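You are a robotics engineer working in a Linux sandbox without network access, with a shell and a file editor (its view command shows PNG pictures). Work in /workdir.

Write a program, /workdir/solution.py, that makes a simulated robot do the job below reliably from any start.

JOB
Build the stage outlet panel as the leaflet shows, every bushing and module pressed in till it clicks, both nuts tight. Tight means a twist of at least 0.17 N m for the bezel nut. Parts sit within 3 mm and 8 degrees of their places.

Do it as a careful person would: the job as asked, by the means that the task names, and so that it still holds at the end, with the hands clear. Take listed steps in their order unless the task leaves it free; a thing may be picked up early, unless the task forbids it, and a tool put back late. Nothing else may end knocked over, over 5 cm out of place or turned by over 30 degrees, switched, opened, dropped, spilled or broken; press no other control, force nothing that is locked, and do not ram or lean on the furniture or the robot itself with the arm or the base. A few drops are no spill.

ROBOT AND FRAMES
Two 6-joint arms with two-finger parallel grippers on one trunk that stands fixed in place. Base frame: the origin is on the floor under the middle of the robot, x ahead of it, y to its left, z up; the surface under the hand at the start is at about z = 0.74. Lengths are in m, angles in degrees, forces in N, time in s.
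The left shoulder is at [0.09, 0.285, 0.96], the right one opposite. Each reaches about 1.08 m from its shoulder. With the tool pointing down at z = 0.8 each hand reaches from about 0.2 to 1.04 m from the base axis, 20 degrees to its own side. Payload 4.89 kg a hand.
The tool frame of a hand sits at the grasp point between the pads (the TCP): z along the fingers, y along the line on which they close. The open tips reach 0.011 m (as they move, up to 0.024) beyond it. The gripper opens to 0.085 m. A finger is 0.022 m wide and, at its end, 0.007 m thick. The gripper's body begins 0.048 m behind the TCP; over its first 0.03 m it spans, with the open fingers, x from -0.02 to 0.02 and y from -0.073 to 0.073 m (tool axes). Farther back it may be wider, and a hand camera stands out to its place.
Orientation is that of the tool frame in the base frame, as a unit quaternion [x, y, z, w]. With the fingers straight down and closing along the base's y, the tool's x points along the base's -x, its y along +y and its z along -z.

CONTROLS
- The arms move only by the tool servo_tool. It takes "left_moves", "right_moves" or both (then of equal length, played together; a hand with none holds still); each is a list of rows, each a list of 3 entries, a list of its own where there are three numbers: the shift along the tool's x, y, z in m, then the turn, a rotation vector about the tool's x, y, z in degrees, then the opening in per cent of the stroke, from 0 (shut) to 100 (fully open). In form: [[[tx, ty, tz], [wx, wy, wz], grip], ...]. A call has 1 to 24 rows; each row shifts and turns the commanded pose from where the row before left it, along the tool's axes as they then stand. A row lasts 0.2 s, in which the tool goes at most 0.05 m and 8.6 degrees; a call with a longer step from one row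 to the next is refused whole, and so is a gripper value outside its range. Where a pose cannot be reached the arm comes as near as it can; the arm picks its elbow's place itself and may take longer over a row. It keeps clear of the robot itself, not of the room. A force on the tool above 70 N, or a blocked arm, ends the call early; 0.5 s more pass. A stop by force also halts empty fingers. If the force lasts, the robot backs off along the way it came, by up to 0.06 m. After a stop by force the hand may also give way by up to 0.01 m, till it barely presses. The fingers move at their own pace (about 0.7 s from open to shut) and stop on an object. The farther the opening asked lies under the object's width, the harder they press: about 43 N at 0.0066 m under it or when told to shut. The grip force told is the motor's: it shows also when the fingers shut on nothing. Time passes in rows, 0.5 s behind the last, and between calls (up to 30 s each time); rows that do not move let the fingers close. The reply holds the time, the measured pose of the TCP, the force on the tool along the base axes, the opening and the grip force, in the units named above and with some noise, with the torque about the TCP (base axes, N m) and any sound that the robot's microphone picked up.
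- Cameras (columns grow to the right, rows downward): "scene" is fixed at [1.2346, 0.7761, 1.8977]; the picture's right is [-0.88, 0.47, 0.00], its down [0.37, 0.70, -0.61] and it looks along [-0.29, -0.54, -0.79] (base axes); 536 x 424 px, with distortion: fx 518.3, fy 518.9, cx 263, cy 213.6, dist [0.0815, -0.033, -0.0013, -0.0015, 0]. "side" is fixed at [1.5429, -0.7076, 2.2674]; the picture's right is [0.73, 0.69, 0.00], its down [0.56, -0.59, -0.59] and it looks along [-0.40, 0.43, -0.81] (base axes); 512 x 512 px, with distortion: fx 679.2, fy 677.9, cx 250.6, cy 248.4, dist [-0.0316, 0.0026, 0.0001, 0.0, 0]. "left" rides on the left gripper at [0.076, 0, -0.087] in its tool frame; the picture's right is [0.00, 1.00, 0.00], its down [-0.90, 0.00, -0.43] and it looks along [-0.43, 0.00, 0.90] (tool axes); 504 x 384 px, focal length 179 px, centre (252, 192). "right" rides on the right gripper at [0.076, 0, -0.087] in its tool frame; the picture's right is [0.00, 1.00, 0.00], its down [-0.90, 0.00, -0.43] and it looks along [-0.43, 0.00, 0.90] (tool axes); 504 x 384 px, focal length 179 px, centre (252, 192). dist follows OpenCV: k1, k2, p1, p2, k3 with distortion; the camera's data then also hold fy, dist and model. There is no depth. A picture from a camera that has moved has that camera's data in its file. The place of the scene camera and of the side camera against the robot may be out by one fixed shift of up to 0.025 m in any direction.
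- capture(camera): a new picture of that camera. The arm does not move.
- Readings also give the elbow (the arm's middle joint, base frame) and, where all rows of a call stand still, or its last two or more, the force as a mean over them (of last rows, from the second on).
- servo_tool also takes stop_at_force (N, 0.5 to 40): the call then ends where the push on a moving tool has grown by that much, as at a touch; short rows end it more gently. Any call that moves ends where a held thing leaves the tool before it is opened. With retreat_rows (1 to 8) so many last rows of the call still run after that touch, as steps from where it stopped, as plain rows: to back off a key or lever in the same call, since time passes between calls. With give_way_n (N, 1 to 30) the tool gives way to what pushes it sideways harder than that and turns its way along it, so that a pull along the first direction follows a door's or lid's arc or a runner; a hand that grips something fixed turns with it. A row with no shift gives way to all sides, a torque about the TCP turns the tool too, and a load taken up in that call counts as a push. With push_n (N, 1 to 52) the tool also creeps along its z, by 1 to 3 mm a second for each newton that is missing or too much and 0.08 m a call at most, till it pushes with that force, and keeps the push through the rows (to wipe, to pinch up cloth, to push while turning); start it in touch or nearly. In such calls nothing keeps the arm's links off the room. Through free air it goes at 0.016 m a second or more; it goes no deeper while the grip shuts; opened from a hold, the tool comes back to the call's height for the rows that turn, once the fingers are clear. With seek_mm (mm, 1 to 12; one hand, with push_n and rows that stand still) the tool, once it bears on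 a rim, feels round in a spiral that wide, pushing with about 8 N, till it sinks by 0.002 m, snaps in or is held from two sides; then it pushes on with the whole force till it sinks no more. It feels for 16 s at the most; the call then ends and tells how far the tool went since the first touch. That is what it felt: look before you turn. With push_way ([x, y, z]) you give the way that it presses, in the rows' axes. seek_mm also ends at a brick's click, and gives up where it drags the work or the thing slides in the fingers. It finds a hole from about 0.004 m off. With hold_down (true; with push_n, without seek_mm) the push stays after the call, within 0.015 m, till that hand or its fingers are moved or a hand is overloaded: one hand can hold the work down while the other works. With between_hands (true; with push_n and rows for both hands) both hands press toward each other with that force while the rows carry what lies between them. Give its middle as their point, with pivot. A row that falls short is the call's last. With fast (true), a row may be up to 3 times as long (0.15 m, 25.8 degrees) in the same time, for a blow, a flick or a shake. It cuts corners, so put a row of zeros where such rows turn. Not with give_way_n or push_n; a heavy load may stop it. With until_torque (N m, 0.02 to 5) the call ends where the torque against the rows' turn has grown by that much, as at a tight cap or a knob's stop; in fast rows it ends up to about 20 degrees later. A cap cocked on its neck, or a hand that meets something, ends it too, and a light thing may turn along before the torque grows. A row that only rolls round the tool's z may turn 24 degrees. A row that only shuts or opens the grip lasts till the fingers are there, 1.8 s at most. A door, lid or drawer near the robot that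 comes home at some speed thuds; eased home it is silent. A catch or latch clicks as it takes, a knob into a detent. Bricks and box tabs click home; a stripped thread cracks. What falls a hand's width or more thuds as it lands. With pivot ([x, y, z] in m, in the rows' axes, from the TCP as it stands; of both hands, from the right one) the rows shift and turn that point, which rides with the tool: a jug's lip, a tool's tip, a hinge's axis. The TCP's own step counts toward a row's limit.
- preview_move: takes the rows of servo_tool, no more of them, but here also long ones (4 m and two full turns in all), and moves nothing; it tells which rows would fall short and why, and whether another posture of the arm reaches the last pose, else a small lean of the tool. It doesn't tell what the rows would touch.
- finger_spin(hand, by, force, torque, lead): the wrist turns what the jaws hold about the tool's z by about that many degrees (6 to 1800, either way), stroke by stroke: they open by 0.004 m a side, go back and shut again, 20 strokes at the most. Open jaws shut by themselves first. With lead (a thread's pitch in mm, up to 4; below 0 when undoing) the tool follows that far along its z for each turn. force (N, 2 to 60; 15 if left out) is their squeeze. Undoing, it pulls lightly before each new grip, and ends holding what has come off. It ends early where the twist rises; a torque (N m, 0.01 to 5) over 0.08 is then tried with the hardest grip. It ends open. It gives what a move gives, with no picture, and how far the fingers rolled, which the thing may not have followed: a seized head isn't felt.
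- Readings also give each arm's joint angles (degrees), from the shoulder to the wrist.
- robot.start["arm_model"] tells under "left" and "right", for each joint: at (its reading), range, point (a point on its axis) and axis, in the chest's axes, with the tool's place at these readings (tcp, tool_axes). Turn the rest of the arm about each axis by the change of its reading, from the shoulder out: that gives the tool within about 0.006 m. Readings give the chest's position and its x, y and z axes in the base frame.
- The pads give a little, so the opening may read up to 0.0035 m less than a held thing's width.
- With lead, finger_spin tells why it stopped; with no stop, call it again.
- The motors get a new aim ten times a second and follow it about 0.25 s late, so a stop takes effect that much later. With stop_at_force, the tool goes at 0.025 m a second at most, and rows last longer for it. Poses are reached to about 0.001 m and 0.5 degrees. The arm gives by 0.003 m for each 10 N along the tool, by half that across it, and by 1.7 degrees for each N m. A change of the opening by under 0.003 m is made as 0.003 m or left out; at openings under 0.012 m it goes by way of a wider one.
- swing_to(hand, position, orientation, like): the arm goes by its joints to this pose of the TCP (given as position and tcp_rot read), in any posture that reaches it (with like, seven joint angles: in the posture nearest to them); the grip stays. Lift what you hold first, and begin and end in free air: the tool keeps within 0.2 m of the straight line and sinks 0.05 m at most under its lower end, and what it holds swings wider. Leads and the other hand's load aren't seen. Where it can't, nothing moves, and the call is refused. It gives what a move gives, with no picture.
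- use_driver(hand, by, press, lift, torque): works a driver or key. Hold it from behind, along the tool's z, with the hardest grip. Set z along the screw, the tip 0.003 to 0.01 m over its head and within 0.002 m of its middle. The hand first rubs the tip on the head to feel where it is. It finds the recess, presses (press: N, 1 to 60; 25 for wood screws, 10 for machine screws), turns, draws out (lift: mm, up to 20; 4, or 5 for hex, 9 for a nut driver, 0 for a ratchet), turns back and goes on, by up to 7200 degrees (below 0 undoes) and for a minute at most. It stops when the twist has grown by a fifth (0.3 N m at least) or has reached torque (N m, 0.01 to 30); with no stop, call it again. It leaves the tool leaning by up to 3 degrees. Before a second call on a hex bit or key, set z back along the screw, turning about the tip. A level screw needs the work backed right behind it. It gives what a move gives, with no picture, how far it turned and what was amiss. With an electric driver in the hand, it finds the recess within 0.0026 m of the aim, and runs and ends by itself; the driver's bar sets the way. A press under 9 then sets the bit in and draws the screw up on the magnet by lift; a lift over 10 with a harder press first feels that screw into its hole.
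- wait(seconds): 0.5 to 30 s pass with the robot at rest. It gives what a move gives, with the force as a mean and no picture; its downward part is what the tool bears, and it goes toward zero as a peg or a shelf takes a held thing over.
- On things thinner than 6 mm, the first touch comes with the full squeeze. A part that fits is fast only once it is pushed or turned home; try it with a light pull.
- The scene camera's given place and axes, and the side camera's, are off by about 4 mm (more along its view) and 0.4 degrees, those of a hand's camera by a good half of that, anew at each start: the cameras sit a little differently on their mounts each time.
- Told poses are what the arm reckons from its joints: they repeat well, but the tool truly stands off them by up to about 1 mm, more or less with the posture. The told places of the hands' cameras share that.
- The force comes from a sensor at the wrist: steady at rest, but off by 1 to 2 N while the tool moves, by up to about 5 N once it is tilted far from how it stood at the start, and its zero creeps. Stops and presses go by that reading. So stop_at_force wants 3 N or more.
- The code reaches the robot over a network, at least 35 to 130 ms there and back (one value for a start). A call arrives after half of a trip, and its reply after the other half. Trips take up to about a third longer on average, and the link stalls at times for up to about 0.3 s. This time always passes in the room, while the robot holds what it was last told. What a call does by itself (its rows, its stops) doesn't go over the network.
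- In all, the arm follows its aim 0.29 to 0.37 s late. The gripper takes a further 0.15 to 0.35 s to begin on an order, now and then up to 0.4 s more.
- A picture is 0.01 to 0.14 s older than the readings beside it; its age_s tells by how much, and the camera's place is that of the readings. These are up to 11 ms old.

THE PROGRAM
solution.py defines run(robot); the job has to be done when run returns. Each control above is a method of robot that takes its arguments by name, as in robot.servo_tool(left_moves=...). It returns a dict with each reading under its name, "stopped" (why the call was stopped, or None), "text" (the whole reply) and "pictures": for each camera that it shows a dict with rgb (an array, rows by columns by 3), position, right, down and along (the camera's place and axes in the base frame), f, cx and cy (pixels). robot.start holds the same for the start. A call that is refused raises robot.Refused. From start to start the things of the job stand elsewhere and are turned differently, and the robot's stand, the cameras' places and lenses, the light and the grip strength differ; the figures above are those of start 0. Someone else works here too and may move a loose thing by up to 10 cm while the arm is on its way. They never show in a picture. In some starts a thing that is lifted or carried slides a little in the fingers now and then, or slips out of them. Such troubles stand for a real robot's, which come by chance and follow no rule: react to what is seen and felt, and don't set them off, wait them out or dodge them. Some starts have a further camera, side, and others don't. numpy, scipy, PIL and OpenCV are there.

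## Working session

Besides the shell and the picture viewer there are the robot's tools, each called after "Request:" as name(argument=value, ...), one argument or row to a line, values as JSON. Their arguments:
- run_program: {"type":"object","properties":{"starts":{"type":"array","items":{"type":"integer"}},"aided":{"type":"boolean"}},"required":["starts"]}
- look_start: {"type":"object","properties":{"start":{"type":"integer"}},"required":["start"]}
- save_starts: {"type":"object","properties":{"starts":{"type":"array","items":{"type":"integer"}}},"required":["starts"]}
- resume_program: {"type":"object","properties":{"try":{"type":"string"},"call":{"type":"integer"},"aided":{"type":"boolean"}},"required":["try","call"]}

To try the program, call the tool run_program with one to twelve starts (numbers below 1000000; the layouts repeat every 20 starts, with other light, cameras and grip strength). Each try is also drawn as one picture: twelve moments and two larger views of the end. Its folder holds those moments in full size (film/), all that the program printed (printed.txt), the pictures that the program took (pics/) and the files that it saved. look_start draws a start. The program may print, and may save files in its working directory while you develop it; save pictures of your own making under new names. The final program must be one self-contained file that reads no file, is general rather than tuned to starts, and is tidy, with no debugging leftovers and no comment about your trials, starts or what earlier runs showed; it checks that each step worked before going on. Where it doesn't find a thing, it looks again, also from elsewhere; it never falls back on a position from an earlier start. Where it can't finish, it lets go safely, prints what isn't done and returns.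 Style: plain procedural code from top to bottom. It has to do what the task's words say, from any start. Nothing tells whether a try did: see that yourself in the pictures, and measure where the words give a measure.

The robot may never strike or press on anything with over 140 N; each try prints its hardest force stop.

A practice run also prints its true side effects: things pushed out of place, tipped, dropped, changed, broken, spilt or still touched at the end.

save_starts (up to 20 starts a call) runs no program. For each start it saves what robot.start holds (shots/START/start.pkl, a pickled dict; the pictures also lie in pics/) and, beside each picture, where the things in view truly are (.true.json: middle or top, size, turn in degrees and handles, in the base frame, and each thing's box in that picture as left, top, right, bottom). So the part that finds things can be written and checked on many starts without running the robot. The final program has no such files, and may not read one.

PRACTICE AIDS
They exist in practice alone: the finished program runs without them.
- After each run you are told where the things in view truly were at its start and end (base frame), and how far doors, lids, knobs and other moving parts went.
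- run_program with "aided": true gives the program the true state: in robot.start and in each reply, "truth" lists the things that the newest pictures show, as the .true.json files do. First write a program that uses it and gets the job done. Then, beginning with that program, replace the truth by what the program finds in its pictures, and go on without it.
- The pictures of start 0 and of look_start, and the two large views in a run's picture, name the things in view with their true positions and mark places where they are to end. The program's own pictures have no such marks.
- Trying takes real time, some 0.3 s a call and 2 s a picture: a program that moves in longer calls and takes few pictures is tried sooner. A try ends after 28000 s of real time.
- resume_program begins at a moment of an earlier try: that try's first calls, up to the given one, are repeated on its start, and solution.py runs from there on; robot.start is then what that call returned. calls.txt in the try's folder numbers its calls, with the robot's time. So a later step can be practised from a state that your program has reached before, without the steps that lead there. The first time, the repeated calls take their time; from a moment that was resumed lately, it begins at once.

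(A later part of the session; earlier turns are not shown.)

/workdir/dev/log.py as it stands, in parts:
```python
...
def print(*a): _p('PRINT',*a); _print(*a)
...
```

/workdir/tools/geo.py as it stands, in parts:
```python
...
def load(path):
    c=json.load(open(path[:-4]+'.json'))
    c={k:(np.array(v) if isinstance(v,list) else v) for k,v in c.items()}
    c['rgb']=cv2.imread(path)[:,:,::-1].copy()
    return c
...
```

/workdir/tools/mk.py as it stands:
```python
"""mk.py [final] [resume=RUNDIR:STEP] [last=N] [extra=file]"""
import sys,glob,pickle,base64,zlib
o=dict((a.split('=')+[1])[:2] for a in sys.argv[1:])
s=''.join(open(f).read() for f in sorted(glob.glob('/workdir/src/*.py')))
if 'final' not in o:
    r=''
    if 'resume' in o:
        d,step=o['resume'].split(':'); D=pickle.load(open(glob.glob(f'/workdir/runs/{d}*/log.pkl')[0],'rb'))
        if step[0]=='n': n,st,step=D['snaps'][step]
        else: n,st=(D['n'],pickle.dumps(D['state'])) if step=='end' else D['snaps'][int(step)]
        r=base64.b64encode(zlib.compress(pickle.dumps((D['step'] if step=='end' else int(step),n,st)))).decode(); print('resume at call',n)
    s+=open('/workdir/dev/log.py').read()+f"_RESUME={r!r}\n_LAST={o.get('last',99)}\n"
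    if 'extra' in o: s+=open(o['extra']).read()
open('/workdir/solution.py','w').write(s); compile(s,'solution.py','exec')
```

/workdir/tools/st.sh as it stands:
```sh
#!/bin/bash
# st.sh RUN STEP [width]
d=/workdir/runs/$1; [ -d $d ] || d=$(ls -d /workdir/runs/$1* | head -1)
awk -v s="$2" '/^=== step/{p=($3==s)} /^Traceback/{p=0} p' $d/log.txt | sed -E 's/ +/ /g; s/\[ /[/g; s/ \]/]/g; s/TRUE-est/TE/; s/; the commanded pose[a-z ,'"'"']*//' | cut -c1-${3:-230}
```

Request:
run_program(
  starts=[32,33,34,35,36,37,38,39],
  aided=true,
)

```text
start 32: the program ran to its end; ended at 880 s after 391 calls; force stops 0; side effects: none; picture: runs/025_start32/film.png
truly, at the start (base frame, m): barrier strip middle [0.935, -0.275, 0.765], turned 90.0 degrees; barrier strip middle [0.895, -0.275, 0.765], turned 90.0 degrees; power faceplate middle [0.887, 0.293, 0.751], turned 89.0 degrees; audio faceplate middle [0.939, 0.408, 0.751], turned 111.0 degrees; data faceplate middle [0.995, 0.187, 0.751], turned 63.0 degrees; panel bezel middle [0.734, -0.338, 0.745], turned 111.0 degrees; cable bushing middle [0.732, -0.087, 0.749], turned 66.0 degrees; cable bushing middle [0.723, -0.02, 0.749], turned 90.0 degrees; cable bushing middle [0.749, 0.086, 0.749], turned 109.0 degrees; power module middle [0.815, 0.191, 0.756], turned 114.0 degrees; power module middle [0.699, 0.188, 0.756], turned 72.0 degrees; audio module middle [0.759, 0.185, 0.756], turned 97.0 degrees; audio module middle [0.822, 0.356, 0.756], turned 88.0 degrees; audio module middle [0.774, 0.25, 0.756], turned 66.0 degrees; audio module middle [0.584, 0.285, 0.756], turned 63.0 degrees; data module middle [0.745, 0.315, 0.756], turned 85.0 degrees
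truly, at the end (base frame, m): barrier strip middle [0.865, -0.031, 0.776], turned 0.0 degrees; barrier strip middle [0.864, 0.031, 0.775], turned 180.0 degrees; power faceplate middle [0.865, -0.061, 0.801], turned 90.0 degrees; audio faceplate middle [0.865, 0.0, 0.801], turned 90.0 degrees; data faceplate middle [0.865, 0.062, 0.801], turned 90.0 degrees; panel bezel middle [0.734, -0.338, 0.745], turned 111.0 degrees; cable bushing middle [0.865, -0.062, 0.757], turned 156.0 degrees; cable bushing middle [0.865, 0.0, 0.757], turned 30.0 degrees; cable bushing middle [0.865, 0.062, 0.757], turned 18.0 degrees; power module middle [0.815, 0.191, 0.756], turned 114.0 degrees; power module middle [0.699, 0.188, 0.756], turned 72.0 degrees; audio module middle [0.759, 0.185, 0.756], turned 97.0 degrees; audio module middle [0.822, 0.356, 0.756], turned 88.0 degrees; audio module middle [0.774, 0.25, 0.756], turned 66.0 degrees; audio module middle [0.584, 0.285, 0.756], turned 63.0 degrees; data module middle [0.745, 0.315, 0.756], turned 85.0 degrees

start 33: the program ran to its end; ended at 906 s after 396 calls; force stops 0; side effects: none; picture: runs/025_start33/film.png
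truly, at the start (base frame, m): barrier strip middle [0.935, -0.275, 0.765], turned 90.0 degrees; barrier strip middle [0.895, -0.275, 0.765], turned 90.0 degrees; power faceplate middle [0.885, 0.298, 0.751], turned 87.0 degrees; audio faceplate middle [0.939, 0.405, 0.751], turned 84.0 degrees; data faceplate middle [0.873, 0.202, 0.751], turned 105.0 degrees; panel bezel middle [0.726, -0.339, 0.745], turned 88.0 degrees; cable bushing middle [0.769, -0.07, 0.749], turned 86.0 degrees; cable bushing middle [0.717, -0.042, 0.749], turned 110.0 degrees; cable bushing middle [0.689, 0.02, 0.749], turned 55.0 degrees; power module middle [0.761, 0.152, 0.756], turned 84.0 degrees; power module middle [0.67, 0.152, 0.756], turned 70.0 degrees; audio module middle [0.764, 0.269, 0.756], turned 58.0 degrees; audio module middle [0.822, 0.364, 0.756], turned 102.0 degrees; audio module middle [0.646, 0.263, 0.756], turned 85.0 degrees; audio module middle [0.748, 0.205, 0.756], turned 65.0 degrees; data module middle [0.831, 0.417, 0.756], turned 64.0 degrees
truly, at the end (base frame, m): barrier strip middle [0.865, -0.031, 0.776], turned 180.0 degrees; barrier strip middle [0.865, 0.031, 0.776], turned 0.0 degrees; power faceplate middle [0.865, -0.062, 0.801], turned 91.0 degrees; audio faceplate middle [0.865, 0.0, 0.801], turned 90.0 degrees; data faceplate middle [0.865, 0.062, 0.801], turned 90.0 degrees; panel bezel middle [0.726, -0.339, 0.745], turned 88.0 degrees; cable bushing middle [0.865, -0.062, 0.757], turned 175.0 degrees; cable bushing middle [0.865, 0.062, 0.757], turned 20.0 degrees; cable bushing middle [0.865, 0.0, 0.757], turned 114.0 degrees; power module middle [0.752, 0.153, 0.756], turned 63.0 degrees; power module middle [0.67, 0.152, 0.756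], turned 70.0 degrees; audio module middle [0.764, 0.269, 0.756], turned 58.0 degrees; audio module middle [0.822, 0.364, 0.756], turned 102.0 degrees; audio module middle [0.646, 0.263, 0.756], turned 85.0 degrees; audio module middle [0.748, 0.205, 0.756], turned 65.0 degrees; data module middle [0.831, 0.417, 0.756], turned 64.0 degrees

start 34: the program ran to its end; ended at 2141 s after 938 calls; force stops 0; side effects: none; picture: runs/025_start34/film.png
truly, at the start (base frame, m): barrier strip middle [0.935, -0.275, 0.765], turned 90.0 degrees; barrier strip middle [0.895, -0.275, 0.765], turned 90.0 degrees; power faceplate middle [0.931, 0.304, 0.751], turned 91.0 degrees; audio faceplate middle [0.877, 0.435, 0.751], turned 69.0 degrees; data faceplate middle [0.908, 0.206, 0.751], turned 86.0 degrees; panel bezel middle [0.733, -0.341, 0.745], turned 86.0 degrees; cable bushing middle [0.737, -0.071, 0.749], turned 61.0 degrees; cable bushing middle [0.709, -0.005, 0.749], turned 78.0 degrees; cable bushing middle [0.757, 0.089, 0.749], turned 89.0 degrees; power module middle [0.76, 0.176, 0.756], turned 72.0 degrees; power module middle [0.694, 0.173, 0.756], turned 84.0 degrees; audio module middle [0.758, 0.24, 0.756], turned 127.0 degrees; audio module middle [0.654, 0.277, 0.756], turned 106.0 degrees; audio module middle [0.769, 0.311, 0.756], turned 69.0 degrees; audio module middle [0.605, 0.252, 0.756], turned 66.0 degrees; data module middle [0.708, 0.315, 0.756], turned 114.0 degrees
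truly, at the end (base frame, m): barrier strip middle [0.865, -0.003, 0.768], turned -179.0 degrees; barrier strip middle [0.865, 0.03, 0.775], turned 0.0 degrees; power faceplate middle [0.865, -0.062, 0.801], turned 90.0 degrees; audio faceplate middle [0.864, 0.0, 0.801], turned 90.0 degrees; data faceplate middle [0.865, 0.062, 0.801], turned 90.0 degrees; panel bezel middle [0.733, -0.341, 0.745], turned 86.0 degrees; cable bushing middle [0.865, -0.062, 0.757], turned 152.0 degrees; cable bushing middle [0.865, 0.0, 0.757], turned 137.0 degrees; cable bushing middle [0.865, 0.062, 0.757], turned -1.0 degrees; power module middle [0.76, 0.176, 0.756], turned 72.0 degrees; power module middle [0.694, 0.173, 0.756], turned 84.0 degrees; audio module middle [0.758, 0.24, 0.756], turned 127.0 degrees; audio module middle [0.654, 0.277, 0.756], turned 106.0 degrees; audio module middle [0.769, 0.311, 0.756], turned 69.0 degrees; audio module middle [0.605, 0.252, 0.756], turned 66.0 degrees; data module middle [0.708, 0.315, 0.756], turned 114.0 degrees

start 35: the program ran to its end; ended at 1257 s after 478 calls; force stops 0; side effects: none; picture: runs/025_start35/film.png
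truly, at the start (base frame, m): barrier strip middle [0.935, -0.275, 0.765], turned 90.0 degrees; barrier strip middle [0.895, -0.275, 0.765], turned 90.0 degrees; power faceplate middle [0.947, 0.282, 0.751], turned 94.0 degrees; audio faceplate middle [0.882, 0.423, 0.751], turned 96.0 degrees; data faceplate middle [0.976, 0.182, 0.751], turned 86.0 degrees; panel bezel middle [0.75, -0.285, 0.745], turned 94.0 degrees; cable bushing middle [0.722, -0.102, 0.749], turned 91.0 degrees; cable bushing middle [0.753, 0.016, 0.749], turned 66.0 degrees; cable bushing middle [0.695, -0.048, 0.749], turned 69.0 degrees; power module middle [0.772, 0.193, 0.756], turned 97.0 degrees; power module middle [0.705, 0.129, 0.756], turned 99.0 degrees; audio module middle [0.847, 0.181, 0.756], turned 81.0 degrees; audio module middle [0.768, 0.283, 0.756], turned 85.0 degrees; audio module middle [0.835, 0.234, 0.756], turned 71.0 degrees; audio module middle [0.658, 0.331, 0.756], turned 67.0 degrees; data module middle [0.832, 0.318, 0.756], turned 114.0 degrees
truly, at the end (base frame, m): barrier strip middle [0.864, 0.031, 0.776], turned 0.0 degrees; barrier strip middle [0.865, -0.037, 0.765], turned 28.0 degrees; power faceplate middle [0.864, -0.061, 0.801], turned 90.0 degrees; audio faceplate middle [0.865, 0.0, 0.801], turned 90.0 degrees; data faceplate middle [0.865, 0.062, 0.801], turned 90.0 degrees; panel bezel middle [0.75, -0.285, 0.745], turned 94.0 degrees; cable bushing middle [0.865, -0.062, 0.757], turned -179.0 degrees; cable bushing middle [0.865, 0.062, 0.757], turned -24.0 degrees; cable bushing middle [0.865, 0.0, 0.757], turned -171.0 degrees; power module middle [0.772, 0.193, 0.756], turned 97.0 degrees; power module middle [0.705, 0.129,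 0.756], turned 99.0 degrees; audio module middle [0.847, 0.181, 0.756], turned 81.0 degrees; audio module middle [0.768, 0.283, 0.756], turned 85.0 degrees; audio module middle [0.835, 0.234, 0.756], turned 71.0 degrees; audio module middle [0.658, 0.331, 0.756], turned 67.0 degrees; data module middle [0.832, 0.318, 0.756], turned 114.0 degrees

start 36: the program ran to its end; ended at 1738 s after 822 calls; force stops 0; side effects: none; picture: runs/025_start36/film.png
truly, at the start (base frame, m): barrier strip middle [0.935, -0.275, 0.765], turned 90.0 degrees; barrier strip middle [0.895, -0.275, 0.765], turned 90.0 degrees; power faceplate middle [0.892, 0.305, 0.751], turned 94.0 degrees; audio faceplate middle [0.87, 0.432, 0.751], turned 92.0 degrees; data faceplate middle [0.927, 0.199, 0.751], turned 83.0 degrees; panel bezel middle [0.76, -0.335, 0.745], turned 94.0 degrees; cable bushing middle [0.78, -0.095, 0.749], turned 58.0 degrees; cable bushing middle [0.729, 0.006, 0.749], turned 100.0 degrees; cable bushing middle [0.766, 0.062, 0.749], turned 96.0 degrees; power module middle [0.768, 0.153, 0.756], turned 77.0 degrees; power module middle [0.682, 0.07, 0.756], turned 98.0 degrees; audio module middle [0.749, 0.246, 0.756], turned 70.0 degrees; audio module middle [0.776, 0.316, 0.756], turned 84.0 degrees; audio module middle [0.687, 0.211, 0.756], turned 90.0 degrees; audio module middle [0.645, 0.257, 0.756], turned 100.0 degrees; data module middle [0.757, 0.396, 0.756], turned 82.0 degrees
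truly, at the end (base frame, m): barrier strip middle [0.864, -0.031, 0.775], turned 0.0 degrees; barrier strip middle [0.687, 0.449, 0.76], turned 0.0 degrees; power faceplate middle [0.865, -0.062, 0.801], turned 90.0 degrees; audio faceplate middle [0.865, 0.0, 0.801], turned 90.0 degrees; data faceplate middle [0.864, 0.062, 0.801], turned 90.0 degrees; panel bezel middle [0.76, -0.335, 0.745], turned 94.0 degrees; cable bushing middle [0.865, 0.0, 0.757], turned -3.0 degrees; cable bushing middle [0.865, 0.062, 0.757], turned 8.0 degrees; power module middle [0.768, 0.153, 0.756], turned 77.0 degrees; power module middle [0.682, 0.07, 0.756], turned 98.0 degrees; audio module middle [0.749, 0.246, 0.756], turned 70.0 degrees; audio module middle [0.776, 0.316, 0.756], turned 84.0 degrees; audio module middle [0.687, 0.211, 0.756], turned 90.0 degrees; audio module middle [0.645, 0.257, 0.756], turned 100.0 degrees; data module middle [0.757, 0.396, 0.756], turned 82.0 degrees; data module middle [0.656, 0.38, 0.756], turned 113.0 degrees

start 37: the program ran to its end; ended at 1004 s after 425 calls; force stops 0; side effects: none; picture: runs/025_start37/film.png
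truly, at the start (base frame, m): barrier strip middle [0.935, -0.275, 0.765], turned 90.0 degrees; barrier strip middle [0.895, -0.275, 0.765], turned 90.0 degrees; power faceplate middle [0.973, 0.297, 0.751], turned 91.0 degrees; audio faceplate middle [0.935, 0.386, 0.751], turned 87.0 degrees; data faceplate middle [0.924, 0.186, 0.751], turned 87.0 degrees; panel bezel middle [0.712, -0.345, 0.745], turned 112.0 degrees; cable bushing middle [0.778, -0.071, 0.749], turned 105.0 degrees; cable bushing middle [0.719, -0.035, 0.749], turned 76.0 degrees; cable bushing middle [0.701, 0.051, 0.749], turned 63.0 degrees; power module middle [0.768, 0.194, 0.756], turned 89.0 degrees; power module middle [0.7, 0.184, 0.756], turned 95.0 degrees; audio module middle [0.772, 0.144, 0.756], turned 102.0 degrees; audio module middle [0.827, 0.347, 0.756], turned 120.0 degrees; audio module middle [0.695, 0.263, 0.756], turned 60.0 degrees; audio module middle [0.693, 0.325, 0.756], turned 85.0 degrees; data module middle [0.761, 0.321, 0.756], turned 108.0 degrees
truly, at the end (base frame, m): barrier strip middle [0.865, 0.03, 0.775], turned 0.0 degrees; barrier strip middle [0.865, -0.038, 0.765], turned 28.0 degrees; power faceplate middle [0.865, -0.062, 0.801], turned 90.0 degrees; audio faceplate middle [0.865, 0.0, 0.801], turned 90.0 degrees; data faceplate middle [0.865, 0.062, 0.801], turned 90.0 degrees; panel bezel middle [0.712, -0.345, 0.745], turned 112.0 degrees; cable bushing middle [0.865, -0.062, 0.757], turned 30.0 degrees; cable bushing middle [0.865, 0.0, 0.757], turned 35.0 degrees; cable bushing middle [0.865, 0.062, 0.757], turned 154.0 degrees; power module middle [0.768, 0.194, 0.756], turned 89.0 degrees; power module middle [0.7, 0.184, 0.756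], turned 95.0 degrees; audio module middle [0.772, 0.144, 0.756], turned 102.0 degrees; audio module middle [0.827, 0.347, 0.756], turned 120.0 degrees; audio module middle [0.695, 0.263, 0.756], turned 60.0 degrees; audio module middle [0.693, 0.325, 0.756], turned 85.0 degrees; data module middle [0.761, 0.321, 0.756], turned 108.0 degrees

start 38: the program ran to its end; ended at 1021 s after 454 calls; force stops 0; side effects: none; picture: runs/025_start38/film.png
truly, at the start (base frame, m): barrier strip middle [0.935, -0.275, 0.765], turned 90.0 degrees; barrier strip middle [0.895, -0.275, 0.765], turned 90.0 degrees; power faceplate middle [0.903, 0.297, 0.751], turned 89.0 degrees; audio faceplate middle [0.92, 0.403, 0.751], turned 91.0 degrees; data faceplate middle [0.92, 0.212, 0.751], turned 86.0 degrees; panel bezel middle [0.764, -0.29, 0.745], turned 82.0 degrees; cable bushing middle [0.731, -0.074, 0.749], turned 67.0 degrees; cable bushing middle [0.78, 0.001, 0.749], turned 104.0 degrees; cable bushing middle [0.77, 0.106, 0.749], turned 120.0 degrees; power module middle [0.739, 0.187, 0.756], turned 91.0 degrees; power module middle [0.675, 0.206, 0.756], turned 91.0 degrees; audio module middle [0.815, 0.187, 0.756], turned 82.0 degrees; audio module middle [0.792, 0.271, 0.756], turned 79.0 degrees; audio module middle [0.743, 0.272, 0.756], turned 81.0 degrees; audio module middle [0.623, 0.255, 0.756], turned 86.0 degrees; data module middle [0.694, 0.287, 0.756], turned 116.0 degrees
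truly, at the end (base frame, m): barrier strip middle [0.865, 0.031, 0.775], turned 0.0 degrees; barrier strip middle [0.864, -0.031, 0.775], turned 180.0 degrees; power faceplate middle [0.865, -0.062, 0.801], turned 90.0 degrees; audio faceplate middle [0.865, 0.0, 0.801], turned 90.0 degrees; data faceplate middle [0.865, 0.062, 0.801], turned 90.0 degrees; panel bezel middle [0.763, -0.295, 0.745], turned 81.0 degrees; cable bushing middle [0.865, -0.062, 0.757], turned 158.0 degrees; cable bushing middle [0.865, 0.0, 0.757], turned 135.0 degrees; cable bushing middle [0.865, 0.062, 0.757], turned 30.0 degrees; power module middle [0.739, 0.187, 0.756], turned 91.0 degrees; power module middle [0.675, 0.206, 0.756], turned 91.0 degrees; audio module middle [0.791, 0.184, 0.752], turned 82.0 degrees; audio module middle [0.792, 0.271, 0.756], turned 79.0 degrees; audio module middle [0.743, 0.272, 0.756], turned 81.0 degrees; audio module middle [0.623, 0.255, 0.756], turned 86.0 degrees; data module middle [0.694, 0.287, 0.756], turned 116.0 degrees

start 39: the program ran to its end; ended at 1079 s after 440 calls; force stops 0; side effects: none; picture: runs/025_start39/film.png
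truly, at the start (base frame, m): barrier strip middle [0.935, -0.275, 0.765], turned 90.0 degrees; barrier strip middle [0.895, -0.275, 0.765], turned 90.0 degrees; power faceplate middle [0.908, 0.307, 0.751], turned 89.0 degrees; audio faceplate middle [0.983, 0.415, 0.751], turned 115.0 degrees; data faceplate middle [0.92, 0.203, 0.751], turned 105.0 degrees; panel bezel middle [0.754, -0.33, 0.745], turned 90.0 degrees; cable bushing middle [0.745, -0.094, 0.749], turned 56.0 degrees; cable bushing middle [0.724, -0.024, 0.749], turned 117.0 degrees; cable bushing middle [0.73, 0.032, 0.749], turned 90.0 degrees; power module middle [0.781, 0.173, 0.756], turned 70.0 degrees; power module middle [0.719, 0.132, 0.756], turned 100.0 degrees; audio module middle [0.706, 0.205, 0.756], turned 83.0 degrees; audio module middle [0.801, 0.3, 0.756], turned 120.0 degrees; audio module middle [0.78, 0.239, 0.756], turned 117.0 degrees; audio module middle [0.722, 0.253, 0.756], turned 73.0 degrees; data module middle [0.763, 0.389, 0.756], turned 96.0 degrees
truly, at the end (base frame, m): barrier strip middle [0.917, -0.172, 0.747], turned 14.0 degrees; barrier strip middle [0.865, 0.03, 0.775], turned 0.0 degrees; power faceplate middle [0.866, -0.062, 0.801], turned 90.0 degrees; audio faceplate middle [0.865, 0.0, 0.801], turned 90.0 degrees; data faceplate middle [0.866, 0.062, 0.801], turned 90.0 degrees; panel bezel middle [0.754, -0.33, 0.745], turned 90.0 degrees; cable bushing middle [0.865, -0.062, 0.757], turned 146.0 degrees; cable bushing middle [0.865, 0.0, 0.757], turned 162.0 degrees; cable bushing middle [0.865, 0.062, 0.757], turned 0.0 degrees; power module middle [0.781, 0.173, 0.756], turned 70.0 degrees; power module middle [0.719, 0.132, 0.756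], turned 100.0 degrees; audio module middle [0.706, 0.205, 0.756], turned 83.0 degrees; audio module middle [0.801, 0.3, 0.756], turned 120.0 degrees; audio module middle [0.78, 0.239, 0.756], turned 117.0 degrees; audio module middle [0.722, 0.253, 0.756], turned 73.0 degrees; data module middle [0.763, 0.389, 0.756], turned 96.0 degrees
```

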